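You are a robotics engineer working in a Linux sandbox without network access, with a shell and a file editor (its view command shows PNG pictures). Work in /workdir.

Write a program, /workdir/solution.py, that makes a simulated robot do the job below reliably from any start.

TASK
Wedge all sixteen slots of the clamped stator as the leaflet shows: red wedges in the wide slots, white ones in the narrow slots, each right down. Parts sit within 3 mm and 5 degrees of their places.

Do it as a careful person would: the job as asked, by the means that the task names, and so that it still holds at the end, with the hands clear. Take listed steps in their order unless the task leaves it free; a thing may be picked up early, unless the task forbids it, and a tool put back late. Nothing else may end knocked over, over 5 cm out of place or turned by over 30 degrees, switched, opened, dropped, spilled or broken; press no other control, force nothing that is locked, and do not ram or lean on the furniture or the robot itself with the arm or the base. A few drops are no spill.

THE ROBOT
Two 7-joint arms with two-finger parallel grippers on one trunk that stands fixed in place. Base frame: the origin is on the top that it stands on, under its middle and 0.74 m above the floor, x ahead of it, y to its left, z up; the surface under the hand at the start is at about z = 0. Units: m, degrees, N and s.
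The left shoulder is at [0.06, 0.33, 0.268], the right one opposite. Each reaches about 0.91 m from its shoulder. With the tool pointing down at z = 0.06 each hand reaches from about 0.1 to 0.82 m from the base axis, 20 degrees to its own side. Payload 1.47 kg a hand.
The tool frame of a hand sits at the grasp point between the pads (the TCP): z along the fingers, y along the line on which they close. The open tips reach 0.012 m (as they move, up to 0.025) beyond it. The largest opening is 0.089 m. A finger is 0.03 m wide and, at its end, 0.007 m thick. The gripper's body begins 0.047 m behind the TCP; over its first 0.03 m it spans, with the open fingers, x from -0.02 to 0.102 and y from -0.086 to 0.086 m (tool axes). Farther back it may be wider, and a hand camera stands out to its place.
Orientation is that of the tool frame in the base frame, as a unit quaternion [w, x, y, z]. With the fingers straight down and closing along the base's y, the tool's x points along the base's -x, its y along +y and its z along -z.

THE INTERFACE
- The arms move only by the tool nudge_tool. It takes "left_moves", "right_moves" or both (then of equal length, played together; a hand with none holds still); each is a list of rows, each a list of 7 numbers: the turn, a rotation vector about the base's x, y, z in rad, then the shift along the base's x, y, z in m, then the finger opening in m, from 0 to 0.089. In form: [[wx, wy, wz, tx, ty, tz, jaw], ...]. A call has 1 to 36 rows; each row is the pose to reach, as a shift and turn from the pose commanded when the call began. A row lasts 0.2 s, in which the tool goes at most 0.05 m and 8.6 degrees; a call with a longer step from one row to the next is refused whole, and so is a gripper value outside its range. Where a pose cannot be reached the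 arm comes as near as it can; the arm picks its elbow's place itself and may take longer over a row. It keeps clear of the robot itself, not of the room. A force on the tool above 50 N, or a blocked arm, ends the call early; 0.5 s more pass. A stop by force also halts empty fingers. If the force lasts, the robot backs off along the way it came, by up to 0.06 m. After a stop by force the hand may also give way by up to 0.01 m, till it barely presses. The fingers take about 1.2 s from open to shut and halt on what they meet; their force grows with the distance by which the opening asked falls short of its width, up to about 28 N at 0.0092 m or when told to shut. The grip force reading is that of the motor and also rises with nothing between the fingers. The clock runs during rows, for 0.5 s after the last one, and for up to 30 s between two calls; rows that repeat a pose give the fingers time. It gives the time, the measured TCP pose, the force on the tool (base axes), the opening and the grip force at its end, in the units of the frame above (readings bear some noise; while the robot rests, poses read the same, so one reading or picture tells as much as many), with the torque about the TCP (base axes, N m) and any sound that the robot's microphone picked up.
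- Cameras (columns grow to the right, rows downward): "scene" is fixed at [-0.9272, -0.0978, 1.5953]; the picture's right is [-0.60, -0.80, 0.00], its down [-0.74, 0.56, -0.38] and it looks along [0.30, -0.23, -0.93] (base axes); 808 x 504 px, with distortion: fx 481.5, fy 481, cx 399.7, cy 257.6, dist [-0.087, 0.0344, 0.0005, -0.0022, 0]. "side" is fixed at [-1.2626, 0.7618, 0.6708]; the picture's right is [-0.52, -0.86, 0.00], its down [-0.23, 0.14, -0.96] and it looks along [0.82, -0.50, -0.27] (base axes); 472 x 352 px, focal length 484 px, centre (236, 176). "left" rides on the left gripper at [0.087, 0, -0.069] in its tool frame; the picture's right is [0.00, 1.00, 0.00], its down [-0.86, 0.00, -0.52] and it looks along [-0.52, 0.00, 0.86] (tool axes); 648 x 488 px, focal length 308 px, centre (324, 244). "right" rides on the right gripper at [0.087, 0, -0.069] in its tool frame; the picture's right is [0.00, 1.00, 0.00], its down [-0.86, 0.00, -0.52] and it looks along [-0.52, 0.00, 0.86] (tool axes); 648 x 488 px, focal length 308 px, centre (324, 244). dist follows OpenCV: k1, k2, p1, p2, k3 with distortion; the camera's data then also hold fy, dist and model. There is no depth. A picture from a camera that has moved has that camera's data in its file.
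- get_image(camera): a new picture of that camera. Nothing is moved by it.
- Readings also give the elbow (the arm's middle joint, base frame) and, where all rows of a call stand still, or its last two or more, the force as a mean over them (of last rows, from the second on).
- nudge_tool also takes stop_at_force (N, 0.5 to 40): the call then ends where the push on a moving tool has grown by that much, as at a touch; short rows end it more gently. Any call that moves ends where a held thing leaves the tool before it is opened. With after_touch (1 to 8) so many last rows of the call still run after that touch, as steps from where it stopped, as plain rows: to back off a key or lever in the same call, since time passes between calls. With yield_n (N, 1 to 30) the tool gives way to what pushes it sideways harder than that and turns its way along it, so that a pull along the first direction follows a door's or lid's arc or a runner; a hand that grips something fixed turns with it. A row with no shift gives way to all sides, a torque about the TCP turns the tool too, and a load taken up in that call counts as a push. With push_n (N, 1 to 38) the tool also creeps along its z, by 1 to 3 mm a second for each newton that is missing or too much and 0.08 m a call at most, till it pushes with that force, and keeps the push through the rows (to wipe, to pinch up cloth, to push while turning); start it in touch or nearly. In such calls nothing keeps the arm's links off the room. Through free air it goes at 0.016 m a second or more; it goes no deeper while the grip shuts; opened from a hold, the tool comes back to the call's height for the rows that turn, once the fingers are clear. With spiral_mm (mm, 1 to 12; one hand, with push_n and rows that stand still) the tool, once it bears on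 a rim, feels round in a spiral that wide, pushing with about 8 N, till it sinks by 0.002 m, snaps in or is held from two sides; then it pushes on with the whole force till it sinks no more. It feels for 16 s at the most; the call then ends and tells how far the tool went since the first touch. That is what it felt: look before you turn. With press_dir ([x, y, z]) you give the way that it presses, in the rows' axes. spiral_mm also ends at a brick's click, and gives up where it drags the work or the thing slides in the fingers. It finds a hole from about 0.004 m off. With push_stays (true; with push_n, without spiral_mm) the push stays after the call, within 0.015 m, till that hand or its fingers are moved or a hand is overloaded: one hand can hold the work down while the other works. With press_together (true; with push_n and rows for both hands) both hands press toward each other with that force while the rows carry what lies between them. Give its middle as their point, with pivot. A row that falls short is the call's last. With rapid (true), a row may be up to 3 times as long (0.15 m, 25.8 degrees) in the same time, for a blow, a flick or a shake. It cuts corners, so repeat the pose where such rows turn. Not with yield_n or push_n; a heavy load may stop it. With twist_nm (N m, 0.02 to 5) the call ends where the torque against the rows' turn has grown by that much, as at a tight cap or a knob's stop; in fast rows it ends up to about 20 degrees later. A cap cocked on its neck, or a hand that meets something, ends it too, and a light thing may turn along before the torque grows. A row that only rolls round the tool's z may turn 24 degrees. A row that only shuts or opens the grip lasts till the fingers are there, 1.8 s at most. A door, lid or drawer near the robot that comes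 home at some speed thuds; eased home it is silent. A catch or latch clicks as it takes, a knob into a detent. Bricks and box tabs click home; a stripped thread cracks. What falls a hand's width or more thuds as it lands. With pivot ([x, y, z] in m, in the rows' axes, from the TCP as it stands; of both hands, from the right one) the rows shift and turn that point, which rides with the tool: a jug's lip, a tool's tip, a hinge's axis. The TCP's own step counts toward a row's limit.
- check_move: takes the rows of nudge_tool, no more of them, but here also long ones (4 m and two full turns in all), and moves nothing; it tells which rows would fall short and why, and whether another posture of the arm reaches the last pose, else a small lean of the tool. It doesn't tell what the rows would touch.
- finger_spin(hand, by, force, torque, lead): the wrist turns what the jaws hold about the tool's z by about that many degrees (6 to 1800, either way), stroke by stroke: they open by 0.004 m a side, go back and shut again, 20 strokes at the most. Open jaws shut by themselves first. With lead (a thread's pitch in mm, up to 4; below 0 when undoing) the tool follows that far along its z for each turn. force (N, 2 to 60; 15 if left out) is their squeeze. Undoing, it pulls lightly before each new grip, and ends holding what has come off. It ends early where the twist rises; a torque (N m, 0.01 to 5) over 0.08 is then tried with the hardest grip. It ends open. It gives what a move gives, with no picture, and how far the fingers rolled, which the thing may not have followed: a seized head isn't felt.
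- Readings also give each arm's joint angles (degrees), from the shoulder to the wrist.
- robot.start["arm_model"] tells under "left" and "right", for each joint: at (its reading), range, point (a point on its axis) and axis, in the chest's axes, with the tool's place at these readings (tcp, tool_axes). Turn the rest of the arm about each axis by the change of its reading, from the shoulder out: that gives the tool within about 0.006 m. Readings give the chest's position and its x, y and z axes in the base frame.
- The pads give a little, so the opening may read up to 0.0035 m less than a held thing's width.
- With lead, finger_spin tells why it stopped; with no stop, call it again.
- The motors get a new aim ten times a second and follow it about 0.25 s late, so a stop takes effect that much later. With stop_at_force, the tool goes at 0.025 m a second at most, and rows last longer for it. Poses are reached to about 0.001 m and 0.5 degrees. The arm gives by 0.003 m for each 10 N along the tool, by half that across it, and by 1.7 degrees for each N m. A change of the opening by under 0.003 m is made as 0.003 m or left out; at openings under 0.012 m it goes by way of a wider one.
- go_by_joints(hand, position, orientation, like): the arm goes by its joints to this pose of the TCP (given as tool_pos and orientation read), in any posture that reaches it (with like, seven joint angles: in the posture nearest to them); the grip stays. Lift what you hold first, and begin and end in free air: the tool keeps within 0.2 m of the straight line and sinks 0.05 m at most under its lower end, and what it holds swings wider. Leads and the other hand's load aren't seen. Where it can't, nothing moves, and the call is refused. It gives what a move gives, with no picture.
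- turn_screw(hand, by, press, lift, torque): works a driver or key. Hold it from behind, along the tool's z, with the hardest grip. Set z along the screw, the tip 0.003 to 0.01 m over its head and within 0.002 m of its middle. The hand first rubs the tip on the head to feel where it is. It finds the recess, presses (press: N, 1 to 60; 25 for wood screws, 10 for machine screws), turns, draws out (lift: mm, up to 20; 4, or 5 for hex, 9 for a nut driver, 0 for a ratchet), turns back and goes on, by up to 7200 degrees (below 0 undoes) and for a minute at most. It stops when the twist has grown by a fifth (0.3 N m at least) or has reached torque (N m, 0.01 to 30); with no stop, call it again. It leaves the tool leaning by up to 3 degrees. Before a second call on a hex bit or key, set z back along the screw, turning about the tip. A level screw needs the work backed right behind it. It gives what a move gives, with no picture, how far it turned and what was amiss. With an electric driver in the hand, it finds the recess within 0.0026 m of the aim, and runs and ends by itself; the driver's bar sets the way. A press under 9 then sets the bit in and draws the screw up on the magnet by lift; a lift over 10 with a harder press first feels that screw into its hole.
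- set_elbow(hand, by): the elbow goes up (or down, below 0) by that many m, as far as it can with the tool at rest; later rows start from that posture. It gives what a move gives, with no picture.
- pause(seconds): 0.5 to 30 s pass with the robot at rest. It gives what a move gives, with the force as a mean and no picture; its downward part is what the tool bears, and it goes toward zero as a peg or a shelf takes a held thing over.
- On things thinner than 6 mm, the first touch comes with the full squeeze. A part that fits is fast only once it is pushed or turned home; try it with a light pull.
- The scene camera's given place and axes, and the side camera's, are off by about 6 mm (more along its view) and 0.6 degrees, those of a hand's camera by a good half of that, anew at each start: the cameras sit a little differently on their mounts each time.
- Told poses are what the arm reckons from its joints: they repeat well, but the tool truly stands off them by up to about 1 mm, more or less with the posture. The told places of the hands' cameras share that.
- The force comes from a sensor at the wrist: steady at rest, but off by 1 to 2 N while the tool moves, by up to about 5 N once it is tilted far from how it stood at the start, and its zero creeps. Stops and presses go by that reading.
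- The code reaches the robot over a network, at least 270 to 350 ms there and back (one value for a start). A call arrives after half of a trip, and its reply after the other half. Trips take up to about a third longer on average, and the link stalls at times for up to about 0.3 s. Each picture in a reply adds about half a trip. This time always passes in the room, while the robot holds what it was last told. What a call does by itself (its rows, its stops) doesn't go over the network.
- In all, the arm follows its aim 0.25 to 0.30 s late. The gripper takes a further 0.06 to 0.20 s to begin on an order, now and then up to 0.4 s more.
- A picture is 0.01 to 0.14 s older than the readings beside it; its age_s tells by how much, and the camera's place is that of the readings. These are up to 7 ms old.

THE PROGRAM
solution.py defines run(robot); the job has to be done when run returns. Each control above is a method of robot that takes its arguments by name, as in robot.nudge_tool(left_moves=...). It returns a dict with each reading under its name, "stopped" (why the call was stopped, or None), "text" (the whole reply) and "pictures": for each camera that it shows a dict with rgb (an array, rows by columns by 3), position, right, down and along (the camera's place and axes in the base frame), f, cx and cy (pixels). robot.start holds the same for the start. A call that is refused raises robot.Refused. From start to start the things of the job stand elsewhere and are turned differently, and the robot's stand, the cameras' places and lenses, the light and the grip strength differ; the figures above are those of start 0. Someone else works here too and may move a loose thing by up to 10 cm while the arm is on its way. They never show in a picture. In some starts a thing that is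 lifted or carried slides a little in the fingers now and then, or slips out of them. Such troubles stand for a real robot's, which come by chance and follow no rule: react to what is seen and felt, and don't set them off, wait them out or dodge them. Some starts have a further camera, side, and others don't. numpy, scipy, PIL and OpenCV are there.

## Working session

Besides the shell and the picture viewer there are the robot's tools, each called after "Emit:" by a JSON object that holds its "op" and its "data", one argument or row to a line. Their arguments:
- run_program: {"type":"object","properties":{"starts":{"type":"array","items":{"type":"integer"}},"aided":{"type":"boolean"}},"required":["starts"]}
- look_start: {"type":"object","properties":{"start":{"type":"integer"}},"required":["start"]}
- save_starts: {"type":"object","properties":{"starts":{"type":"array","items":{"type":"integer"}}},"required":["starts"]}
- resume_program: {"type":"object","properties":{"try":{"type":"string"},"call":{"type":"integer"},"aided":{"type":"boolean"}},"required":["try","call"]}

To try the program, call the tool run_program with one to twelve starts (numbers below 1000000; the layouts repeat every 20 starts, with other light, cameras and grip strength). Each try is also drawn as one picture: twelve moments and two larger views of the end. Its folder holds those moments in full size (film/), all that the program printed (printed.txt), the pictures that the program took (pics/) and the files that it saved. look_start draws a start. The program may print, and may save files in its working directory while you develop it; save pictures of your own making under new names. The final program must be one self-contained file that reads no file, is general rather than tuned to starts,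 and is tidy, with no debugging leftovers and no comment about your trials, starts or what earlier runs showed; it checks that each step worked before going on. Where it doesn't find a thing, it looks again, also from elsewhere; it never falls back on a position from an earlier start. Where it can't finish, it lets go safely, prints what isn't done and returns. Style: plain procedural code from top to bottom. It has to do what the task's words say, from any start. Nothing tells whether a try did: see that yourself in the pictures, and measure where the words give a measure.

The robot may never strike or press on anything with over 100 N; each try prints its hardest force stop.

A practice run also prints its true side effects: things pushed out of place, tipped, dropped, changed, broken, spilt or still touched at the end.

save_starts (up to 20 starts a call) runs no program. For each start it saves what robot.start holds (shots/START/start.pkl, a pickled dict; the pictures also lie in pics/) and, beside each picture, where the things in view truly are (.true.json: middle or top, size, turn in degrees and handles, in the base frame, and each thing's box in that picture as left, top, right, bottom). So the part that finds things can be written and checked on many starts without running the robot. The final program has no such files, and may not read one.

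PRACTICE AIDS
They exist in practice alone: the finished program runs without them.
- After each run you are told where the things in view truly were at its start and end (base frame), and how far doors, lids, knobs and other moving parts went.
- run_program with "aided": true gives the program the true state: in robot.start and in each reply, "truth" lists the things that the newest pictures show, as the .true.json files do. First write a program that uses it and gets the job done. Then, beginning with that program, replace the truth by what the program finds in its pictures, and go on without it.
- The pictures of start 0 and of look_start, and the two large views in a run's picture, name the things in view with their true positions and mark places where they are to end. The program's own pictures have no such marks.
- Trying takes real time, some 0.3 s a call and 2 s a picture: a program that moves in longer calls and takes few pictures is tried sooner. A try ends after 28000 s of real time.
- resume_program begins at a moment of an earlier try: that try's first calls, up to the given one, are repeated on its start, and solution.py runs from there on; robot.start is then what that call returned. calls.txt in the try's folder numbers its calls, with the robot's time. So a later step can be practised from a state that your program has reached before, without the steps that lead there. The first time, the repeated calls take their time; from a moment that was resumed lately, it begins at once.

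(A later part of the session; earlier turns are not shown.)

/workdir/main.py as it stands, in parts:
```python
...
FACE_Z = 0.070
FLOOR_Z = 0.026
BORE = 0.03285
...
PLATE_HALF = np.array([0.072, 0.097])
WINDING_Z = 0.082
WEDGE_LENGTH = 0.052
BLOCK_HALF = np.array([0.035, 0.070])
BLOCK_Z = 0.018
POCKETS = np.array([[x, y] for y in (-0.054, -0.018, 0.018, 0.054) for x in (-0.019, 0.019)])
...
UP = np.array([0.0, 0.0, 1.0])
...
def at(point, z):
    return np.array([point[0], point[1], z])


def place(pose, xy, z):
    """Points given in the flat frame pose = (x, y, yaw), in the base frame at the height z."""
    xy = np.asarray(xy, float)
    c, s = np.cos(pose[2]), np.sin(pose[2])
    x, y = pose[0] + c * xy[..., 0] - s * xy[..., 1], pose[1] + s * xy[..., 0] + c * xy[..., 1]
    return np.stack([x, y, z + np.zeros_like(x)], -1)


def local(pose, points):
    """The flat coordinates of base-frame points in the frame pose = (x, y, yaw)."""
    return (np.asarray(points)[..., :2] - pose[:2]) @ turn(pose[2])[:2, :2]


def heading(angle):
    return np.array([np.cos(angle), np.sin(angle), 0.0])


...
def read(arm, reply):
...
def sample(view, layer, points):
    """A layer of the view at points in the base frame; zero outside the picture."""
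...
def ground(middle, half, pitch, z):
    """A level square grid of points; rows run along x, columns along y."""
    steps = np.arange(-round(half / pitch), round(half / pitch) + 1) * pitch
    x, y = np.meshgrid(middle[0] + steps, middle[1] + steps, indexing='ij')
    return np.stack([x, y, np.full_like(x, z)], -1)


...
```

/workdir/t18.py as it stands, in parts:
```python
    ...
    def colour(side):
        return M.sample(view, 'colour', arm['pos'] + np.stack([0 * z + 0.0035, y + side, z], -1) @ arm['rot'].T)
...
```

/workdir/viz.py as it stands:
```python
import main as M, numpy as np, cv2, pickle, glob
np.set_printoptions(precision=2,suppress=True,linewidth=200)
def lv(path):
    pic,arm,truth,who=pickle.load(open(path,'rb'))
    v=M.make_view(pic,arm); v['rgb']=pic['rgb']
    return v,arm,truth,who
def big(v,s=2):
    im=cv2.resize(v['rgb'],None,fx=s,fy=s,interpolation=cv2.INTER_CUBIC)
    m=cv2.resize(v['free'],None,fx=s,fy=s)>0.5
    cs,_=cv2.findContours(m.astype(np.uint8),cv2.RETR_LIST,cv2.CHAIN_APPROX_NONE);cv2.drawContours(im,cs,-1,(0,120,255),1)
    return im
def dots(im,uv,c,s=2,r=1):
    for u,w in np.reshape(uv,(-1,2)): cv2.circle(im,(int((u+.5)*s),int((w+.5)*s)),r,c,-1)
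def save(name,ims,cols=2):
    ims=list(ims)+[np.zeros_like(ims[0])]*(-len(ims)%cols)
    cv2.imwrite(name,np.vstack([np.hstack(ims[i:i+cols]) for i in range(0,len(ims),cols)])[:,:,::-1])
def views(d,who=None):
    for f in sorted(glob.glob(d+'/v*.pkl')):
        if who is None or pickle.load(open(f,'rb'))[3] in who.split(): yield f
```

View /workdir/view/a.png

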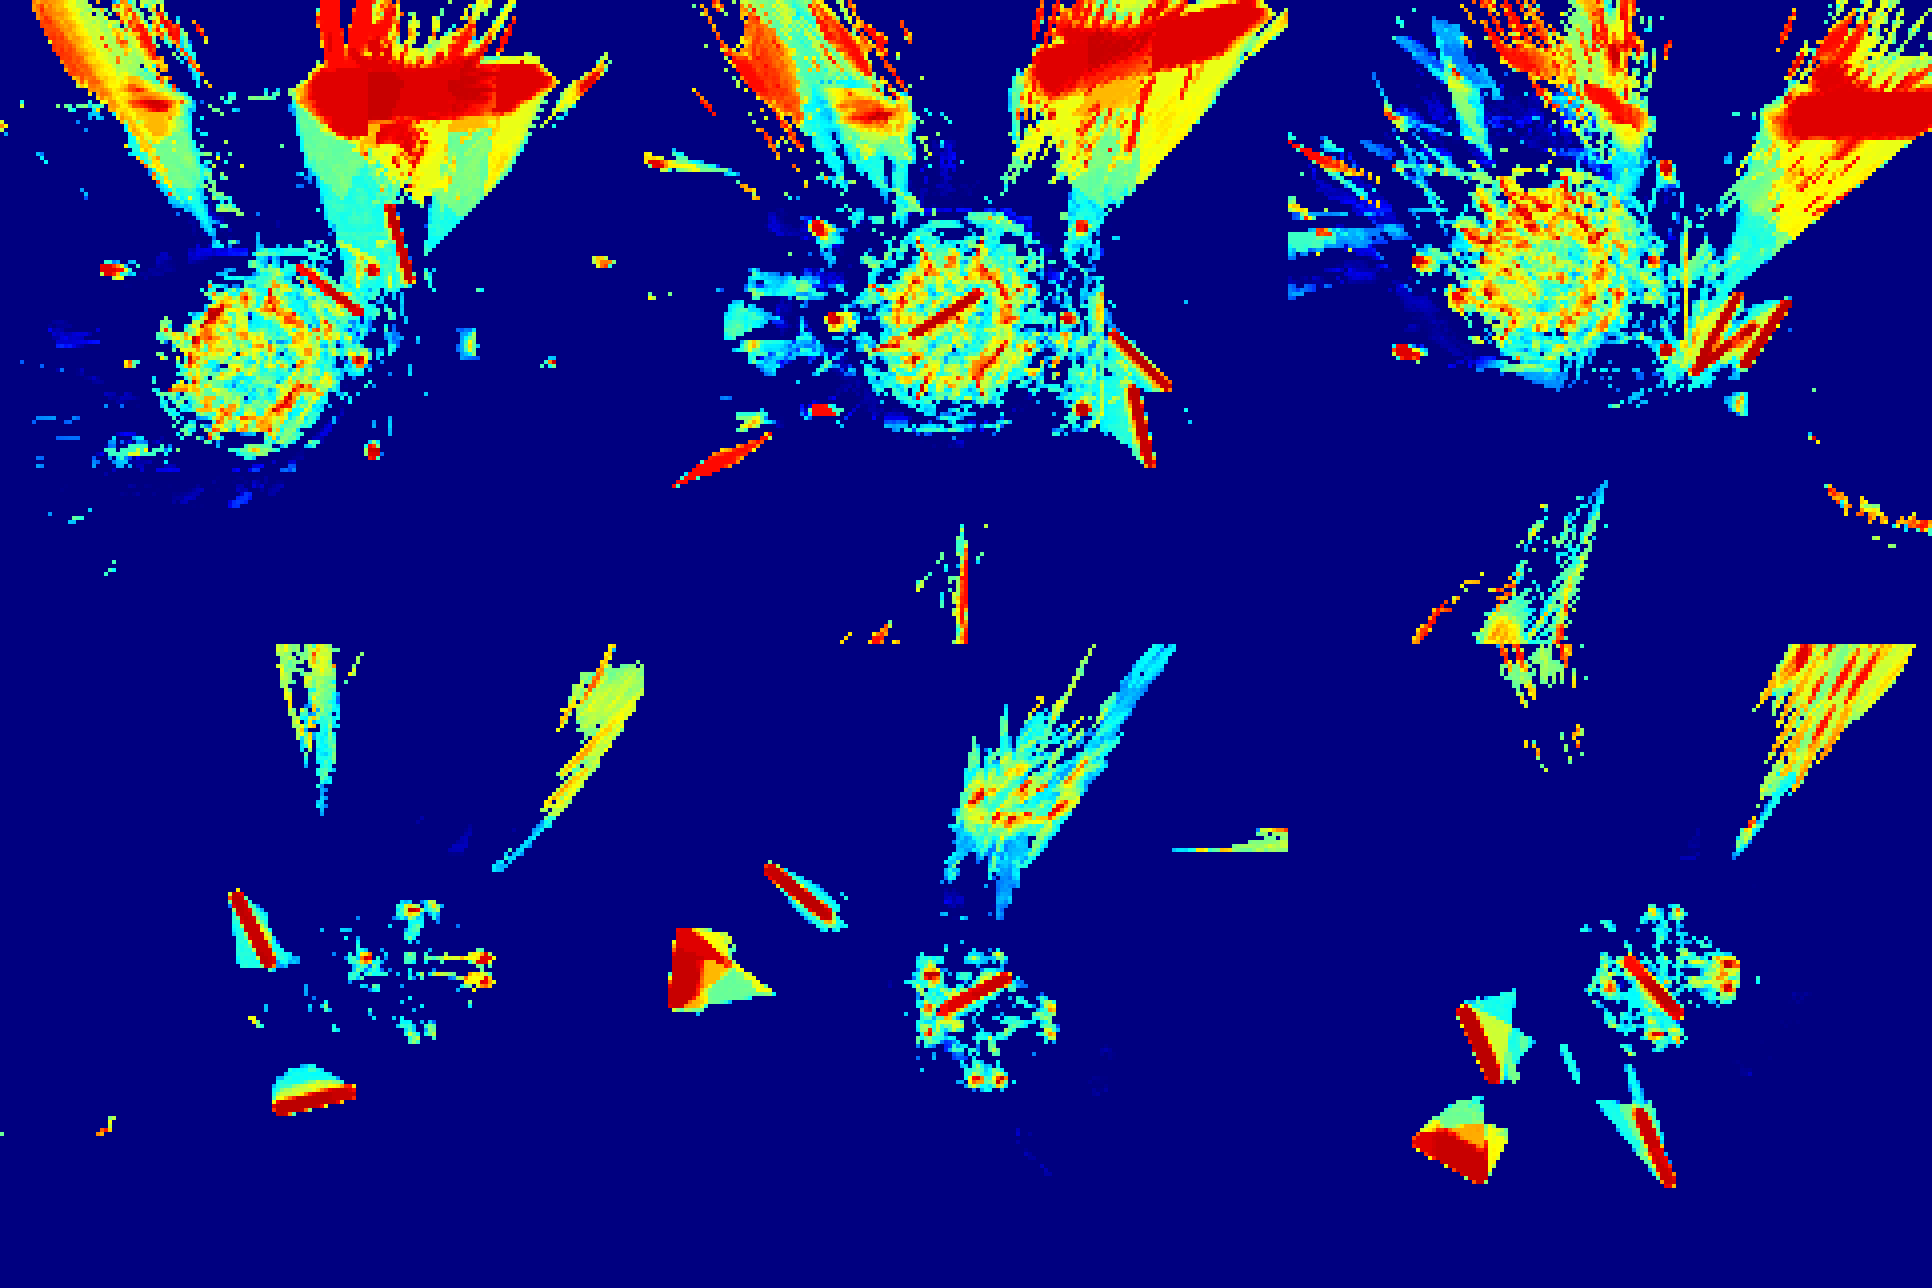

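```bash
cd /workdir && cat > s1.py <<'E'
from main import *
STATOR_RADIUS = 0.066
PLATE_Z = 0.018
WEDGE_THICKNESS = 0.0028
WEDGE_WIDTH = {'red': 0.008, 'white': 0.006}
WEDGE_LAYER = {'red': 'ruby', 'white': 'blue'}


def relief(arms, points):
    """The height of the work under each point, as the first arm reckons it."""
    x, y = np.moveaxis(np.abs(local(arms[0]['stator'], points)), -1, 0)
    radius = np.hypot(x, y)
    height = np.select([radius < BORE, radius < 0.043, radius < 0.062, (x < 0.011) & (y < 0.087),
                        radius < STATOR_RADIUS, (x < PLATE_HALF[0]) & (y < PLATE_HALF[1])],
                       [FLOOR_Z, FACE_Z, WINDING_Z, WINDING_Z, FACE_Z, PLATE_Z], 0.0)
    for arm in arms:
        if arm['block'] is not None:
            flat = local(arm['block'], points)
            on_block = (np.abs(flat) < BLOCK_HALF).all(-1)
            standing = (np.abs(flat[on_block][:, None] - POCKETS[arm['pockets']]) < 0.007).all(-1).any(-1)
            height[on_block] = np.where(standing, WEDGE_LENGTH, BLOCK_Z)
    return height


def in_sight(view, arms, points):
    """Whether each point is hidden neither by the fingers nor by the work."""
    clear = sample(view, 'free', points) > 0.99
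    for level in (0.017, 0.035, 0.051, 0.069, 0.081):
        share = (level - points[..., 2:]) / (view['pos'][2] - points[..., 2:])
        clear &= (share[..., 0] < 0) | (relief(arms, points + share * (view['pos'] - points)) < level)
    return clear


def agreed(views, arms, points, values):
    """The mean of each view's values over the views that show the points; one view alone counts for little."""
    seen = np.array([in_sight(view, arms, points) for view in views])
    return (values * seen).sum(0) / np.maximum(seen.sum(0) + 0.3, 2.3)


def likeness(views, arms, colour, bars):
    """How well each bar, a middle and a unit axis, shows as a wedge of this colour that rests on something."""
    line = bars[:, None, :3] + np.linspace(-0.5, 0.5, 21)[:, None] * WEDGE_LENGTH * bars[:, None, 3:]
    half, ridges = WEDGE_WIDTH[colour] / 2, []
    for view in views:
        side = np.cross(line - view['pos'], bars[:, None, 3:])
        side /= np.linalg.norm(side, axis=-1, keepdims=True)
        level = [sample(view, WEDGE_LAYER[colour], line + offset * side)
                 for offset in (-half - 0.0015, -0.6 * half, 0, 0.6 * half, half + 0.0015)]
        ridges.append(np.tanh((np.mean(level[1:4], axis=0) - np.maximum(level[0], level[4])) / 0.5))
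    gap = (line[..., 2] - relief(arms, line)).min(1)
    return agreed(views, arms, line, np.array(ridges)).mean(1) - 30 * np.clip(gap - 0.005, 0, 0.02)


def spot_stray(views, arms, colour, near, half, every=False):
    """The middle and the axis of the loose wedge of this colour that the views show near a point, or None."""
    pitch = 0.0025
    grid = np.stack([ground(near, half, pitch, z) for z in np.arange(0.0015, 0.135, pitch)], 2)
    marks = []
    for view in views:
        layer = view[WEDGE_LAYER[colour]]
        coded = np.uint8(np.clip(128 + 40 * (layer - np.median(layer)), 0, 255))
        view['mark'] = np.clip((coded - np.float32(cv2.medianBlur(coded, 41))) / 16, 0, 1) * view['free']
        marks.append(sample(view, 'mark', grid))
    marks = np.array(marks)
    over = grid[..., 2] - relief(arms, grid[:, :, :1])
    likely = (over > -0.001) & ((marks > 0.5).sum(0) >= 2)
    volume = np.zeros(likely.shape)
    volume[likely] = agreed(views, arms, grid[likely], marks[:, likely])
    cells = np.argwhere(volume > 0.55)
    if len(cells) == 0:
        return None
    volume = np.pad(volume, 11)
    steps = np.arange(400)
    rises = np.clip(steps - 40, 0, None) / 360
    axes = np.stack([np.cos(2.4 * steps), np.sin(2.4 * steps), 0 * steps], 1) * np.sqrt(1 - rises ** 2)[:, None] + rises[:, None] * UP
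    runs = np.array([sum(volume[tuple((cells + 11 + np.rint(k * axis).astype(int)).T)] for k in range(-10, 11, 2))
                     for axis in axes]) / 11
    bars = np.hstack([grid[tuple(cells.T)], axes[runs.argmax(0)]])[runs.max(0) > 0.4]
    if len(bars) == 0:
        return None
    scores = likeness(views, arms, colour, bars)
    found = []
    random = np.random.default_rng(0)
    for _ in range(6 if every else 4):
        best = bars[scores.argmax()]
        scores[np.linalg.norm(bars[:, :3] - best[:3], axis=1) < 0.02] = -1
        for spread in np.geomspace(0.003, 0.0004, 10):
            trials = best + spread * random.normal(size=(150, 6)) * [1, 1, 1, 30, 30, 30]
            trials[:, 3:] /= np.linalg.norm(trials[:, 3:], axis=1, keepdims=True)
            best = trials[np.argsort(likeness(views, arms, colour, trials))[-6:]].mean(0)
        found.append((likeness(views, arms, colour, best[None])[0], best))
    found.sort(key=lambda f: -f[0])
    return found
E
cat > t24.py <<'E'
from viz import *
import s1, time, sys
from multiprocessing import Pool
def job(a):
    d,fs=a
    V=[lv(f) for f in fs]; arm=V[0][1]; c='red' if arm['name']=='right' else 'white'
    st={}
    for v in V:
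        for t in v[2]:
            if t['name']==('wide wedge' if c=='red' else 'narrow wedge') and not (t['tilt']<=7 and (abs(t['centre'][2]-.026)<.001 or abs(t['centre'][2]-.052)<.0015)):
                st[tuple(np.round(t['centre'],2))]=t
    t0=time.time(); F=s1.spot_stray([v[0] for v in V[:4]],[arm],c,arm['pos'],0.2,True) or []
    out=f"{d[-7:]} {fs[0][-8:-4]} {c} n={len(st)} {time.time()-t0:.1f}s "
    for s,b in F:
        e=[(np.linalg.norm(b[:3]-t['centre']),t) for t in st.values()]
        if e and min(x[0] for x in e)<.012:
            t=min(e,key=lambda x:x[0])[1]; dd=b[:3]-t['centre']; ax=b[3:]; n=np.cross(ax,[0,0,1]); n/=np.linalg.norm(n)
            out+=f"| OK {s:.2f} al {dd@ax*1000:.1f} lat {dd@n*1000:.1f} z {dd[2]*1000:.1f} tilt {np.degrees(np.arccos(abs(ax[2]))):.0f}/{t['tilt']} "
        elif s>.2: out+=f"| F {s:.2f} {np.round(b[:3]-M.at(arm['stator'],0),2)} "
    return out
jobs=[]
for d in sorted(glob.glob('runs/015_*')):
    fs=list(views(d,'circle'))
    jobs+=[(d,fs[i:i+5]) for i in range(0,len(fs),5)]
with Pool(4) as p:
    for o in p.map(job,jobs): print(o)
E
nproc; OMP_NUM_THREADS=1 python3 t24.py
```

```text
2
start10 0085 red n=1 2.6s | OK 0.78 al -1.4 lat -1.4 z -0.6 tilt 88/90 | OK 0.72 al 4.0 lat -1.5 z -0.6 tilt 89/90 | OK 0.64 al 11.6 lat 1.3 z -1.2 tilt 86/90 | F 0.42 [ 0.01 -0.03  0.08] | F 0.41 [-0.04  0.02  0.09] | F 0.41 [-0.04  0.    0.08] 
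start10 0102 red n=2 2.3s | OK 0.78 al 1.3 lat 1.3 z -1.5 tilt 89/90 | OK 0.73 al 5.7 lat 1.3 z -1.2 tilt 89/90 | OK 0.73 al 1.4 lat -0.6 z -1.2 tilt 90/90 | OK 0.67 al 3.6 lat 0.6 z -1.1 tilt 89/90 | F 0.60 [-0.02  0.16  0.02] | F 0.56 [-0.01  0.11  0.  ] 
start10 0119 red n=3 2.3s | OK 0.78 al 0.2 lat 1.0 z -1.7 tilt 88/90 | OK 0.75 al 1.1 lat -2.8 z -3.8 tilt 87/90 | OK 0.74 al 0.3 lat -0.5 z -0.6 tilt 87/90 | OK 0.73 al 4.6 lat 1.1 z -1.5 tilt 89/90 | OK 0.67 al 7.2 lat -2.2 z -2.6 tilt 88/90 | F 0.57 [0.14 0.1  0.02] 
start10 0136 red n=4 1.9s | OK 0.78 al -0.0 lat -0.1 z -2.2 tilt 89/90 | OK 0.75 al -2.0 lat -0.0 z -2.2 tilt 88/90 | OK 0.73 al 0.8 lat -2.5 z -3.9 tilt 88/90 | OK 0.73 al 1.2 lat -0.3 z -1.3 tilt 87/90 | F 0.56 [0.14 0.1  0.02] | F 0.49 [0.14 0.13 0.02] 
start17 0085 red n=1 2.4s | OK 0.74 al -0.5 lat -0.9 z -0.5 tilt 89/90 | OK 0.64 al 7.2 lat -1.0 z -1.1 tilt 84/90 | F 0.59 [-0.12  0.13  0.02] | F 0.39 [-0.   -0.04  0.08] | F 0.35 [-0.02 -0.03  0.08] | F 0.33 [-0.12  0.13  0.04] 
start17 0102 red n=2 2.5s | OK 0.75 al -0.7 lat 0.7 z 0.9 tilt 88/90 | OK 0.75 al 0.2 lat 1.6 z -0.2 tilt 90/90 | OK 0.71 al 4.1 lat -0.5 z 1.4 tilt 87/90 | OK 0.61 al -9.9 lat -1.5 z -0.6 tilt 84/90 | OK 0.57 al 11.2 lat 0.6 z 1.3 tilt 90/90 | F 0.31 [-0.1   0.15  0.04] 
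start17 0120 red n=3 2.5s | OK 0.81 al -1.2 lat 1.2 z -0.8 tilt 87/90 | OK 0.76 al -0.5 lat 1.5 z -1.1 tilt 87/90 | OK 0.74 al 0.5 lat 1.5 z -1.6 tilt 89/90 | OK 0.73 al 4.7 lat 1.1 z -0.2 tilt 89/90 | OK 0.71 al 7.9 lat -1.4 z -1.4 tilt 89/90 | OK 0.62 al -10.3 lat -1.6 z -1.5 tilt 88/90 
start17 0139 red n=4 2.3s | OK 0.80 al -1.2 lat 1.7 z -1.3 tilt 89/90 | OK 0.77 al 1.8 lat 0.9 z -0.2 tilt 86/90 | OK 0.75 al -1.1 lat 1.7 z -0.7 tilt 89/90 | OK 0.74 al -2.3 lat -1.4 z -3.0 tilt 84/90 | OK 0.61 al -1.9 lat -1.0 z -0.5 tilt 81/90 | F 0.57 [-0.11  0.12  0.04] 
start17 0208 white n=1 3.3s | F 0.67 [-0.03 -0.03  0.08] | F 0.54 [-0.02 -0.05  0.09] | OK 0.49 al 3.2 lat -1.4 z 3.2 tilt 24/23 | F 0.48 [ 0.03 -0.04  0.09] | F 0.36 [ 0.19 -0.12  0.01] | F 0.33 [ 0.2  -0.14  0.03] 
start17 0225 white n=2 4.1s | OK 0.83 al 1.7 lat 0.6 z 0.4 tilt 86/90 | OK 0.79 al 0.9 lat -0.5 z 1.4 tilt 88/90 | F 0.64 [ 0.09 -0.1   0.  ] | F 0.50 [ 0.19 -0.13  0.02] | F 0.49 [ 0.21 -0.13  0.  ] | F 0.46 [0.01 0.03 0.09] 
start17 0242 white n=3 4.3s | OK 0.82 al -1.6 lat -0.6 z -0.4 tilt 86/90 | OK 0.77 al 0.8 lat 1.0 z -0.7 tilt 86/90 | OK 0.75 al -3.2 lat 0.5 z -0.3 tilt 90/90 | OK 0.73 al 2.3 lat 1.1 z -0.3 tilt 89/90 | OK 0.70 al -9.8 lat -0.6 z -0.7 tilt 86/90 | F 0.46 [ 0.19 -0.13  0.02] 
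start17 0259 white n=3 4.4s | F 0.51 [ 0.19 -0.11  0.02] | F 0.49 [ 0.03 -0.07  0.04] | F 0.49 [ 0.16 -0.16  0.02] | F 0.40 [ 0.03 -0.07  0.02] | F 0.40 [ 0.17 -0.05  0.01] | F 0.28 [ 0.17 -0.08  0.  ] 
start18 0085 red n=1 2.0s | OK 0.64 al 0.3 lat -1.0 z -0.0 tilt 85/90 | OK 0.62 al 4.0 lat -1.1 z -0.6 tilt 86/90 | OK 0.60 al -4.0 lat -1.2 z 0.5 tilt 90/90 | F 0.44 [-0.11  0.28  0.02] | F 0.42 [-0.12  0.29  0.02] | F 0.23 [0.09 0.39 0.  ] 
start18 0102 red n=2 1.8s | OK 0.66 al 0.7 lat -0.2 z -0.6 tilt 89/90 | OK 0.63 al -1.7 lat 0.4 z -1.3 tilt 84/90 | OK 0.60 al -7.5 lat 0.5 z -1.9 tilt 82/90 | OK 0.56 al -5.9 lat -0.9 z 0.1 tilt 86/90 | F 0.50 [-0.08  0.06  0.  ] | F 0.49 [-0.09  0.09  0.  ] 
start18 0119 red n=3 2.4s | OK 0.70 al 1.0 lat 0.3 z -0.7 tilt 90/90 | OK 0.70 al -0.2 lat 0.1 z -1.4 tilt 88/90 | OK 0.70 al 0.6 lat 0.3 z 0.0 tilt 84/90 | OK 0.63 al 5.7 lat -0.1 z -1.2 tilt 88/90 | F 0.54 [ 0.04  0.12 -0.  ] | F 0.42 [0.02 0.11 0.01] 
start18 0136 red n=3 1.9s | OK 0.68 al -0.2 lat -0.8 z 2.3 tilt 81/90 | OK 0.65 al -3.9 lat 0.8 z 1.1 tilt 81/90 | OK 0.57 al -10.9 lat -0.6 z 4.2 tilt 82/90 | OK 0.52 al -3.1 lat -1.2 z 2.3 tilt 68/90 | F 0.51 [0.02 0.1  0.01] | F 0.50 [0.01 0.1  0.01] 
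start19 0085 red n=1 1.8s | OK 0.79 al -1.2 lat -0.0 z -0.7 tilt 87/90 | OK 0.72 al 4.3 lat 0.1 z 0.0 tilt 88/90 | OK 0.67 al -10.2 lat 0.0 z -1.3 tilt 86/90 | F 0.38 [-0.04  0.    0.08] | F 0.35 [-0.   -0.02  0.08] | F 0.23 [ 0.04 -0.01  0.07] 
start19 0102 red n=2 1.1s | OK 0.79 al -1.4 lat 0.2 z -0.8 tilt 86/90 | OK 0.74 al 1.0 lat 0.2 z -1.7 tilt 87/90 | OK 0.68 al 6.7 lat -0.0 z 1.4 tilt 81/90 | OK 0.66 al 8.3 lat -0.0 z 0.7 tilt 84/90 | OK 0.58 al -10.6 lat 0.0 z -2.1 tilt 85/90 | F 0.39 [-0.06  0.17  0.05] 
start19 0119 red n=3 2.4s | OK 0.80 al -1.4 lat 0.2 z -1.2 tilt 87/90 | OK 0.76 al -4.4 lat 0.3 z -1.3 tilt 89/90 | OK 0.72 al -0.8 lat -0.3 z -1.6 tilt 88/90 | OK 0.71 al 0.0 lat -0.3 z -1.1 tilt 88/90 | OK 0.65 al 9.2 lat 0.2 z -0.9 tilt 90/90 | F 0.54 [-0.01  0.11  0.  ] 
start19 0136 red n=3 2.6s | OK 0.78 al -2.0 lat 0.4 z -0.7 tilt 86/90 | OK 0.76 al 3.3 lat -0.5 z -1.1 tilt 88/90 | OK 0.72 al 0.3 lat -0.3 z -0.7 tilt 85/90 | OK 0.72 al -0.7 lat 0.0 z 0.0 tilt 90/90 | OK 0.71 al -0.8 lat -0.1 z -0.4 tilt 88/90 | F 0.50 [-0.14  0.02  0.01] 
start19 0199 white n=1 3.5s | OK 0.86 al -0.1 lat 0.0 z 0.8 tilt 88/90 | OK 0.70 al -9.0 lat -0.2 z 0.9 tilt 88/90 | OK 0.66 al -7.5 lat 0.0 z 0.4 tilt 87/90 | F 0.52 [-0.06  0.07  0.03] | F 0.51 [-0.01  0.02  0.1 ] | F 0.46 [-0.04  0.    0.09] 
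start19 0216 white n=2 2.1s | OK 0.87 al 0.6 lat -0.3 z 0.9 tilt 87/90 | OK 0.86 al -0.5 lat 0.4 z 0.3 tilt 88/90 | OK 0.85 al 0.0 lat -0.4 z 0.4 tilt 85/90 | OK 0.68 al 10.6 lat -0.3 z 1.4 tilt 89/90 | OK 0.66 al 6.6 lat 0.3 z 1.2 tilt 90/90 | F 0.58 [-0.05  0.    0.09] 
start19 0233 white n=3 3.8s | OK 0.85 al 0.4 lat -1.0 z 0.7 tilt 86/90 | OK 0.82 al -1.0 lat 1.2 z 0.7 tilt 86/90 | OK 0.81 al 0.7 lat 0.8 z 1.0 tilt 90/90 | OK 0.80 al 3.2 lat -1.2 z 0.4 tilt 89/90 | OK 0.79 al 1.3 lat 0.2 z 0.7 tilt 87/90 | F 0.51 [-0.06  0.07  0.04] 
start19 0251 white n=3 4.5s | OK 0.80 al 0.6 lat 0.4 z 0.5 tilt 89/90 | OK 0.76 al 0.7 lat -1.6 z -0.2 tilt 90/90 | OK 0.71 al 4.3 lat -0.4 z 1.1 tilt 86/90 | OK 0.70 al -8.4 lat 1.4 z -0.3 tilt 85/90 | OK 0.63 al 1.2 lat -0.2 z 2.2 tilt 80/90 | OK 0.58 al 10.1 lat -0.8 z -0.3 tilt 79/90 
start21 0085 red n=1 3.1s | OK 0.78 al -0.1 lat 0.3 z -0.8 tilt 87/90 | OK 0.69 al 6.6 lat -0.3 z -1.5 tilt 86/90 | OK 0.66 al -9.2 lat -0.5 z -0.6 tilt 90/90 | F 0.36 [-0.04  0.01  0.08] | F 0.29 [-0.04 -0.01  0.07] | F 0.26 [0.04 0.2  0.04] 
start21 0102 red n=2 2.5s | OK 0.79 al -0.1 lat 0.5 z -0.5 tilt 87/90 | OK 0.74 al 4.5 lat -0.4 z -0.3 tilt 89/90 | OK 0.72 al 0.2 lat -0.6 z -0.4 tilt 89/90 | OK 0.70 al 1.8 lat -0.6 z -0.5 tilt 90/90 | OK 0.69 al 8.1 lat 0.4 z -0.0 tilt 88/90 | F 0.40 [-0.01 -0.03  0.08] 
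start21 0119 red n=3 2.1s | F 0.76 [0.02 0.18 0.04] | OK 0.71 al -0.6 lat 0.4 z -0.3 tilt 86/90 | OK 0.68 al -0.4 lat 0.1 z 0.9 tilt 82/90 | OK 0.65 al -4.5 lat -0.6 z 1.0 tilt 89/90 | F 0.61 [0.02 0.19 0.03] | OK 0.60 al -7.4 lat 0.1 z -0.2 tilt 84/90 
start21 0136 red n=4 2.8s | OK 0.78 al 0.4 lat -0.4 z -0.3 tilt 85/90 | F 0.75 [0.05 0.18 0.04] | OK 0.74 al -2.7 lat -1.4 z -1.6 tilt 90/90 | OK 0.73 al 1.0 lat -0.2 z -0.4 tilt 86/90 | OK 0.67 al -1.9 lat 1.2 z -2.9 tilt 81/90 | F 0.60 [0.03 0.19 0.03] 
start21 0203 white n=1 5.0s | OK 0.83 al 0.6 lat -0.8 z -0.5 tilt 88/90 | OK 0.66 al -8.2 lat -0.9 z -0.2 tilt 87/90 | OK 0.66 al -9.6 lat 1.1 z -0.1 tilt 85/90 | F 0.43 [ 0.11 -0.23  0.01] | F 0.38 [ 0.03 -0.06  0.08] | F 0.36 [-0.06  0.08  0.03] 
start21 0222 white n=2 2.9s | OK 0.86 al 0.2 lat -0.4 z 0.2 tilt 86/90 | OK 0.85 al -0.5 lat 0.7 z -0.4 tilt 87/90 | OK 0.79 al -4.4 lat 0.7 z -0.1 tilt 86/90 | F 0.70 [-0.01  0.02  0.1 ] | F 0.52 [0.   0.03 0.09] | F 0.48 [-0.02  0.03  0.08] 
start21 0241 white n=3 4.1s | OK 0.86 al 1.0 lat -0.1 z -0.8 tilt 87/90 | OK 0.71 al 9.4 lat -0.1 z -1.5 tilt 88/90 | OK 0.71 al -2.8 lat -0.2 z 0.4 tilt 78/87 | OK 0.67 al 8.1 lat 0.0 z -0.5 tilt 81/87 | F 0.45 [ 0.12 -0.23  0.01] | F 0.44 [ 0.11 -0.21  0.02] 
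start24 0096 red n=1 1.9s | OK 0.73 al 0.3 lat -1.1 z 0.0 tilt 86/90 | OK 0.61 al 9.2 lat -1.1 z 0.9 tilt 88/90 | OK 0.60 al 10.1 lat 0.7 z -1.4 tilt 89/90 | F 0.42 [0.   0.04 0.08] | F 0.39 [0.24 0.13 0.02] | F 0.36 [0.06 0.38 0.  ] 
start24 0113 red n=2 1.1s | OK 0.79 al -0.4 lat -0.2 z -0.4 tilt 88/90 | OK 0.65 al -10.7 lat -0.1 z -1.1 tilt 86/90 | OK 0.64 al 10.0 lat -0.3 z 0.4 tilt 90/90 | OK 0.56 al -3.5 lat 1.2 z 2.8 tilt 84/90 | F 0.54 [-0.02  0.27  0.  ] | F 0.48 [-0.01  0.26  0.02] 
start24 0130 red n=3 2.0s | OK 0.77 al -1.6 lat -0.1 z -0.8 tilt 86/90 | OK 0.76 al -2.9 lat -0.8 z -0.5 tilt 90/90 | OK 0.70 al 5.6 lat -0.8 z 1.6 tilt 82/90 | OK 0.67 al -9.4 lat 0.1 z -1.8 tilt 87/90 | F 0.63 [-0.06  0.06  0.02] | F 0.51 [-0.06  0.03  0.04] 
```

```bash
cd /workdir && python3 - <<'E'
s=open('s1.py').read()
a=s.index("def likeness"); 
s=s[:a]+'''def bar_points(bars, count):
    """Points along each bar, which is given as its middle and its unit axis."""
    return bars[:, None, :3] + np.linspace(-0.5, 0.5, count)[:, None] * WEDGE_LENGTH * bars[:, None, 3:]


def settle(arms, bars):
    """The bars laid level if they nearly are, and let down until they rest on something."""
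    bars = bars.copy()
    bars[np.abs(bars[:, 5]) < 0.12, 5] = 0
    bars[:, 3:] /= np.linalg.norm(bars[:, 3:], axis=1, keepdims=True)
    line = bar_points(bars, 35)[:, 1:-1]
    bars[:, 2] -= (line[..., 2] - relief(arms, line)).min(1) - WEDGE_THICKNESS / 2
    return bars


def likeness(views, arms, colour, bars):
    """How well each bar shows as a wedge of this colour along its whole length, up to 1."""
    line, half, ridges = bar_points(bars, 21), WEDGE_WIDTH[colour] / 2, []
    for view in views:
        side = np.cross(line - view['pos'], bars[:, None, 3:])
        side /= np.linalg.norm(side, axis=-1, keepdims=True)
        level = [sample(view, WEDGE_LAYER[colour], line + offset * side)
                 for offset in (-half - 0.0015, -0.6 * half, 0, 0.6 * half, half + 0.0015)]
        ridges.append(np.tanh((np.mean(level[1:4], axis=0) - np.maximum(level[0], level[4])) / 0.5))
    ridge = agreed(views, arms, line, np.array(ridges))
    return ridge.mean(1) - 0.7 * ridge[:, 1:-1].std(1)


def rough_bars(views, arms, colour, near, half):
    """Bars through the places near a point where the views agree on something thin of this colour."""
    grid = np.stack([ground(near, half, 0.0025, z) for z in np.arange(0.0015, 0.135, 0.0025)], 2)
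    marks = []
    for view in views:
        layer = view[WEDGE_LAYER[colour]]
        coded = np.uint8(np.clip(128 + 40 * (layer - np.median(layer)), 0, 255))
        view['mark'] = np.clip((coded - np.float32(cv2.medianBlur(coded, 41))) / 16, 0, 1) * view['free']
        marks.append(sample(view, 'mark', grid))
    marks = np.array(marks)
    likely = (grid[..., 2] > relief(arms, grid[:, :, :1]) - 0.001) & ((marks > 0.5).sum(0) >= 2)
    volume = np.zeros(likely.shape)
    volume[likely] = agreed(views, arms, grid[likely], marks[:, likely])
    cells = np.argwhere(volume > 0.55)
    volume = np.pad(volume, 10)
    rises = np.arcsin(np.linspace(-0.1, 1, 400).clip(0))
    axes = np.array([np.cos(rise) * heading(2.4 * k) + np.sin(rise) * UP for k, rise in enumerate(rises)])
    runs = np.array([np.mean([volume[tuple((cells + 10 + np.rint(k * axis).astype(int)).T)]
                              for k in range(-10, 11, 2)], axis=0) for axis in axes])
    return np.hstack([grid[tuple(cells.T)], axes[runs.argmax(0)]])[runs.max(0) > 0.4]


def spot_stray(views, arms, colour, near, half, every=False):
    """The bar near a point that looks most like a loose wedge of this colour, after its likeness."""
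    bars, found = rough_bars(views, arms, colour, near, half), []
    random = np.random.default_rng(0)
    scores = likeness(views, arms, colour, settle(arms, bars))
    while len(bars) and len(found) < 6:
        best = bars[scores.argmax()]
        others = np.linalg.norm(bars[:, :3] - best[:3], axis=1) > 0.025
        bars, scores = bars[others], scores[others]
        for spread in np.geomspace(0.003, 0.0003, 12):
            trials = settle(arms, best + spread * random.normal(size=(150, 6)) * [1, 1, 0, 30, 30, 30])
            trials[0] = settle(arms, best[None])[0]
            fits = likeness(views, arms, colour, trials)
            best = trials[fits.argmax()]
        found.append((fits.max(), best))
    found.sort(key=lambda f: -f[0])
    return found
'''
open('s1.py','w').write(s)
E
sed -i 's/Pool(4)/Pool(2)/' t24.py; OMP_NUM_THREADS=1 python3 t24.py | sed 's/ tilt/ t/g'
```

```text
start10 0085 red n=1 1.2s | OK 0.77 al -1.3 lat -1.3 z -0.6 t 90/90 | OK 0.77 al 1.5 lat 1.3 z -0.6 t 90/90 | OK 0.77 al 1.4 lat 1.3 z -0.6 t 90/90 | F 0.34 [-0.04  0.02  0.09] | F 0.28 [-0.   -0.02  0.08] 
start10 0102 red n=2 1.0s | OK 0.78 al -0.7 lat -1.3 z -0.6 t 90/90 | OK 0.78 al 0.8 lat 1.3 z -0.6 t 90/90 | OK 0.72 al 1.9 lat -0.6 z -0.6 t 90/90 | F 0.33 [-0.   -0.03  0.09] | F 0.24 [-0.01  0.11  0.02] | F 0.20 [-0.04  0.01  0.09] 
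start10 0119 red n=3 1.2s | OK 0.76 al 0.6 lat 1.4 z -0.6 t 90/90 | OK 0.73 al 1.6 lat -0.6 z -0.6 t 90/90 | OK 0.73 al 0.4 lat -0.5 z -0.6 t 90/90 | OK 0.71 al 1.7 lat -0.1 z -0.6 t 90/90 | F 0.51 [0.14 0.1  0.02] | F 0.49 [0.13 0.12 0.02] 
start10 0136 red n=4 1.1s | OK 0.75 al -1.5 lat -0.5 z -0.6 t 90/90 | OK 0.72 al 1.4 lat -0.5 z -0.6 t 90/90 | OK 0.72 al -1.5 lat -0.6 z -0.6 t 90/90 | OK 0.69 al 2.4 lat 0.1 z -0.6 t 90/90 | F 0.50 [0.14 0.1  0.02] | F 0.35 [0.14 0.13 0.02] 
start17 0085 red n=1 1.2s | OK 0.69 al 1.2 lat 0.8 z -0.6 t 90/90 | F 0.30 [-0.01 -0.03  0.08] | F 0.25 [-0.12  0.13  0.04] 
start17 0102 red n=2 1.2s | OK 0.74 al -0.3 lat -1.7 z -0.6 t 90/90 | OK 0.74 al -0.3 lat -1.7 z -0.6 t 90/90 | OK 0.66 al -0.6 lat 1.0 z -0.6 t 90/90 | F 0.31 [-0.1   0.15  0.04] | F 0.22 [ 0.01 -0.02  0.09] 
start17 0120 red n=3 1.0s | OK 0.80 al -0.9 lat 1.2 z -0.6 t 90/90 | OK 0.75 al -0.2 lat 1.4 z -0.6 t 90/90 | OK 0.75 al -0.1 lat 1.4 z -0.6 t 90/90 | OK 0.73 al -0.6 lat -1.6 z -0.6 t 90/90 | F 0.33 [-0.11  0.13  0.04] | F 0.27 [-0.05  0.12  0.02] 
start17 0139 red n=4 1.1s | OK 0.78 al -0.8 lat 1.2 z -0.6 t 90/90 | OK 0.76 al -0.1 lat 1.7 z -0.6 t 90/90 | OK 0.71 al -0.6 lat -1.8 z -0.6 t 90/90 | F 0.56 [-0.11  0.12  0.04] | OK 0.47 al 0.3 lat -1.2 z -0.6 t 90/90 | F 0.43 [-0.09  0.02  0.03] 
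start17 0208 white n=1 1.5s | F 0.61 [-0.03 -0.03  0.08] | F 0.50 [-0.02 -0.06  0.1 ] | F 0.44 [ 0.04 -0.05  0.09] | OK 0.42 al 6.0 lat -1.4 z 5.8 t 24/23 | F 0.33 [ 0.19 -0.12  0.02] | F 0.26 [ 0.17 -0.08  0.  ] 
start17 0225 white n=2 1.6s | OK 0.81 al 1.6 lat 0.6 z -0.6 t 90/90 | OK 0.81 al 1.6 lat 0.6 z -0.6 t 90/90 | F 0.52 [ 0.19 -0.13  0.02] | F 0.27 [ 0.19 -0.18  0.02] 
start17 0242 white n=3 1.6s | OK 0.81 al -1.6 lat -0.7 z -0.6 t 90/90 | OK 0.74 al -0.6 lat -1.0 z -0.6 t 90/90 | F 0.52 [ 0.19 -0.13  0.02] | F 0.35 [ 0.08 -0.1   0.02] | F 0.24 [0.21 0.12 0.02] 
start17 0259 white n=3 1.6s | F 0.39 [ 0.08 -0.09  0.02] | F 0.27 [ 0.04 -0.06  0.04] | F 0.27 [ 0.18 -0.12  0.  ] | F 0.22 [ 0.17 -0.08  0.  ] 
start18 0085 red n=1 0.8s | OK 0.63 al -0.4 lat 0.8 z 0.3 t 83/90 | OK 0.60 al 1.7 lat -0.5 z -2.6 t 90/90 | F 0.42 [-0.11  0.28  0.02] 
start18 0102 red n=2 0.8s | OK 0.64 al 1.1 lat -0.2 z -0.6 t 90/90 | OK 0.63 al -0.6 lat 0.2 z -0.6 t 90/90 | OK 0.60 al -2.6 lat -0.7 z -2.6 t 90/90 | OK 0.60 al 0.1 lat 1.2 z 0.3 t 83/90 | OK 0.60 al -2.6 lat -0.7 z -2.6 t 90/90 | F 0.29 [0.02 0.01 0.09] 
start18 0119 red n=3 0.8s | OK 0.69 al 0.9 lat 0.3 z -0.6 t 90/90 | OK 0.69 al 1.1 lat 0.3 z -0.6 t 90/90 | OK 0.68 al 0.2 lat -0.0 z -0.6 t 90/90 | F 0.34 [0.01 0.11 0.03] 
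start18 0136 red n=3 0.9s | OK 0.65 al 0.6 lat 0.5 z 4.2 t 79/90 | OK 0.65 al 0.9 lat 0.5 z 4.1 t 79/90 | F 0.37 [0.01 0.1  0.03] | F 0.37 [0.04 0.11 0.02] 
start19 0085 red n=1 1.0s | OK 0.78 al -1.0 lat -0.0 z -0.6 t 90/90 | OK 0.78 al -1.0 lat -0.1 z -0.6 t 90/90 | F 0.31 [-0.04  0.01  0.09] | F 0.27 [-0.   -0.02  0.08] 
start19 0102 red n=2 1.0s | OK 0.76 al -1.4 lat 0.2 z -0.6 t 90/90 | OK 0.71 al 0.0 lat -0.3 z -0.6 t 90/90 | OK 0.71 al -0.1 lat 0.3 z -0.6 t 90/90 | OK 0.69 al 1.8 lat -0.8 z 2.4 t 83/90 | F 0.24 [-0.14  0.02  0.03] 
start19 0119 red n=3 1.0s | OK 0.79 al -1.1 lat 0.1 z -0.6 t 90/90 | OK 0.79 al -1.1 lat 0.1 z -0.6 t 90/90 | OK 0.79 al 1.1 lat -0.1 z -0.6 t 90/90 | OK 0.69 al 0.4 lat 0.3 z -0.6 t 90/90 | OK 0.69 al -0.3 lat -0.3 z -0.6 t 90/90 | F 0.28 [-0.01 -0.03  0.09] 
start19 0136 red n=3 0.9s | OK 0.76 al -1.3 lat 0.3 z -0.6 t 90/90 | OK 0.71 al -0.6 lat 0.0 z -0.6 t 90/90 | OK 0.70 al -0.1 lat -0.3 z -0.6 t 90/90 | F 0.26 [-0.13 -0.01  0.02] | F 0.26 [-0.02  0.11  0.02] | F 0.20 [-0.13  0.02  0.02] 
start19 0199 white n=1 1.3s | OK 0.84 al -0.3 lat 0.1 z -0.6 t 90/90 | F 0.44 [-0.01  0.02  0.1 ] | F 0.32 [-0.06  0.07  0.04] | F 0.27 [-0.03 -0.1   0.04] 
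start19 0216 white n=2 1.3s | OK 0.85 al 0.5 lat -0.3 z -0.6 t 90/90 | OK 0.84 al 0.4 lat -0.3 z -0.6 t 90/90 | F 0.48 [-0.05  0.    0.09] | F 0.28 [ 0.04 -0.    0.1 ] 
start19 0233 white n=3 1.7s | OK 0.83 al 0.6 lat -1.4 z -0.6 t 90/90 | OK 0.80 al 0.1 lat -1.1 z -0.6 t 90/90 | OK 0.74 al 1.0 lat -0.1 z -0.6 t 90/90 | F 0.40 [ 0.19 -0.12  0.02] | F 0.35 [-0.06  0.07  0.04] | F 0.25 [ 0.   -0.01  0.05] 
start19 0251 white n=3 1.7s | OK 0.77 al 0.1 lat 0.3 z -0.6 t 90/90 | OK 0.73 al 3.4 lat -1.8 z -0.6 t 90/90 | OK 0.49 al -0.5 lat -0.3 z 2.9 t 82/90 | F 0.49 [ 0.19 -0.12  0.02] | F 0.48 [ 0.18 -0.11  0.02] | F 0.39 [-0.04 -0.11  0.02] 
start21 0085 red n=1 1.1s | OK 0.77 al -0.2 lat -0.4 z -0.6 t 90/90 | OK 0.77 al 0.2 lat 0.4 z -0.6 t 90/90 | F 0.32 [-0.04  0.02  0.08] | F 0.27 [0.01 0.2  0.04] | F 0.27 [0.01 0.2  0.04] 
start21 0102 red n=2 1.0s | OK 0.78 al 0.2 lat 0.5 z -0.6 t 90/90 | OK 0.71 al -0.1 lat -0.5 z -0.6 t 90/90 | F 0.30 [-0.01 -0.02  0.09] | F 0.27 [ 0.19 -0.07  0.01] | F 0.20 [0.04 0.19 0.04] 
start21 0119 red n=3 0.9s | F 0.71 [0.03 0.18 0.04] | OK 0.68 al -0.8 lat 0.3 z -0.6 t 90/90 | OK 0.57 al -0.5 lat 0.7 z -0.6 t 90/90 | F 0.33 [0.08 0.12 0.02] 
start21 0136 red n=4 0.9s | OK 0.77 al -0.3 lat 0.6 z -0.6 t 90/90 | F 0.74 [0.05 0.18 0.04] | OK 0.71 al 0.6 lat -0.2 z -0.6 t 90/90 | OK 0.56 al -0.1 lat 0.4 z -0.1 t 1/0 | OK 0.56 al -0.1 lat 0.4 z -0.1 t 1/0 | OK 0.46 al -0.2 lat 0.7 z -0.6 t 90/90 
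start21 0203 white n=1 1.9s | OK 0.82 al 0.5 lat -0.8 z -0.6 t 90/90 | F 0.46 [ 0.11 -0.23  0.02] | F 0.45 [ 0.11 -0.23  0.02] | F 0.44 [ 0.11 -0.23  0.01] 
start21 0222 white n=2 1.8s | OK 0.84 al 0.2 lat -0.5 z -0.6 t 90/90 | OK 0.83 al -0.6 lat 0.7 z -0.6 t 90/90 | F 0.37 [0.01 0.02 0.1 ] | F 0.36 [ 0.11 -0.23  0.02] | F 0.35 [ 0.11 -0.23  0.02] | F 0.28 [ 0.03 -0.03  0.08] 
start21 0241 white n=3 1.7s | OK 0.84 al 0.8 lat -0.2 z -0.6 t 90/90 | F 0.44 [ 0.11 -0.23  0.02] | OK 0.44 al 3.0 lat 0.4 z -1.6 t 90/87 | OK 0.42 al -3.0 lat 0.5 z -1.6 t 90/87 | F 0.42 [ 0.11 -0.21  0.02] | F 0.29 [-0.06 -0.1   0.03] 
start24 0096 red n=1 0.9s | OK 0.68 al 0.5 lat -0.9 z -0.6 t 90/90 | OK 0.68 al 0.2 lat -0.6 z -0.6 t 90/90 | OK 0.67 al 1.9 lat -1.1 z -0.6 t 90/90 | F 0.33 [0.01 0.02 0.07] | F 0.29 [0.   0.05 0.09] | F 0.22 [0.06 0.37 0.01] 
start24 0113 red n=2 1.1s | OK 0.78 al -0.5 lat -0.2 z -0.6 t 90/90 | OK 0.47 al -1.1 lat 1.2 z 2.8 t 82/90 | F 0.39 [ 0.   -0.02  0.08] | F 0.32 [-0.02  0.25  0.02] | F 0.29 [ 0.01 -0.03  0.06] | F 0.28 [0.01 0.15 0.03] 
start24 0130 red n=3 0.9s | OK 0.75 al 0.9 lat 0.2 z -0.6 t 90/90 | OK 0.63 al -5.9 lat -0.6 z -0.6 t 90/90 | F 0.44 [-0.06  0.04  0.04] | F 0.33 [ 0.14 -0.02  0.02] | F 0.32 [0.02 0.14 0.04] | F 0.28 [ 0.12 -0.05  0.02] 
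```

```bash
cd /workdir && cat >> s1.py <<'E'


def underside(opening, margin):
    """Points under the upright hand: ahead and aside of the TCP, and the height over the fingertips."""
    rows = [(x * (0.015 + margin), sign * (opening / 2 + out + margin * (out > 0)), up)
            for out, up in ((0.0, 0.0), (0.007, 0.0), (0.011, 0.012), (0.016, 0.043), (0.024, 0.050),
                            (0.033, 0.054), (0.043, 0.058), (0.053, 0.060))
            for x in np.linspace(-1, 1, 5) for sign in (-1, 1)]
    rows += [(x, y, 0.066) for x in np.linspace(-0.035, 0.035, 7) for y in np.linspace(-0.063, 0.063, 11)]
    rows += [(x, y, 0.070) for x in np.linspace(-0.11, -0.05, 5) for y in np.linspace(-0.025, 0.025, 4)]
    return np.array(rows)


def lowest_tips(arms, pose, opening, margin):
    """How far down the fingertips can go at pose = (x, y, yaw) before the hand meets the work."""
    points = underside(opening, margin)
    return (relief(arms, place(pose, points[:, :2], 0.0)) - points[:, 2]).max()


def plan_grasps(arms, bar, colour, margins=(0.004, 0.002, 0.0005)):
    line = bar_points(bar[None], 53)[0]
    along = np.arctan2(bar[4], bar[3])
    ways = [(twist, ahead, 0.0, WEDGE_WIDTH[colour] + 0.007) for ahead in (-0.018, 0.0, 0.018, -0.028, 0.028, -0.035, 0.035, -0.009, 0.009) for twist in (0, np.pi)]
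    ways += [(twist, 0.0, aside, WEDGE_WIDTH[colour] + 0.004) for aside in (0.0, -0.001, 0.001) for twist in (0, np.pi)]
    ways += [(twist, ahead, 0.0, WEDGE_LENGTH + 0.010) for ahead in (0.0, -0.007, 0.007, -0.013, 0.013) for twist in (np.pi / 2, -np.pi / 2)]
    for margin in margins:
        for twist, ahead, aside, opening in ways:
            pose = np.array([*place([*bar[:2], along + twist], [ahead, aside], 0.0)[:2], along + twist])
            held = line[np.abs(local(pose, line)[:, 0]) < 0.014]
            if len(held) and held[:, 2].max() + 0.0005 > lowest_tips(arms, pose, opening, margin) + 0.001:
                return margin, twist, ahead, opening
E
cat > t25.py <<'E'
from viz import *
import s1
rng=np.random.default_rng(0)
arm=lv('runs/015_start21/v0085.pkl')[1]
st=arm['stator']; print(st,arm['block'],arm['pockets'])
im=np.full((900,900,3),255,np.uint8)
g=M.ground(st,.225,.0005,0)[:900,:900]
im[:]=(255-s1.relief([arm],g)*2000).astype(np.uint8)[...,None]
cnt={}
for i in range(1500):
    if i<1200: c=st[:2]+[rng.uniform(-.15,.15),rng.uniform(-.02,.2)]
    else: c=st[:2]+rng.uniform(-.016,.016,2)
    a=rng.uniform(0,6.28)
    b=s1.settle([arm],np.array([[*c,0,np.cos(a),np.sin(a),0]]))[0]
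    line=s1.bar_points(b[None],27)[0]; n=np.cross(b[3:],M.UP)*.004
    h=s1.relief([arm],np.stack([line,line+n,line-n]))
    if h.max()>b[2] or h[0,13]<b[2]-.002: continue
    r=s1.plan_grasps([arm],b,'red')
    k='none' if r is None else ('ends' if r[3]>.05 else 'direct' if r[2]==-.018 else 'edges')
    zone=round(b[2],3); cnt.setdefault(zone,{}).setdefault(k,0); cnt[zone][k]+=1
    col={'none':(255,0,0),'ends':(0,0,255),'direct':(0,200,0),'edges':(0,180,180)}[k]
    p=((line[[0,-1],:2]-st[:2]+.225)/.0005).astype(int)
    cv2.line(im,tuple(p[0][::-1].tolist()),tuple(p[1][::-1].tolist()),col,2 if k=='none' else 1)
print(cnt); save('view/a.png',[im],1)
E
python3 t25.py
```

```text
[ 0.27 -0.04 -0.    0.07] [0.3  0.15 1.24] [5, 6, 7]
{np.float64(0.083): {'direct': 83}, np.float64(0.001): {'direct': 471, 'ends': 48, 'edges': 49, 'none': 23}, np.float64(0.019): {'edges': 21, 'ends': 21, 'direct': 76, 'none': 3}, np.float64(0.053): {'direct': 4}, np.float64(0.027): {'none': 64}}
```

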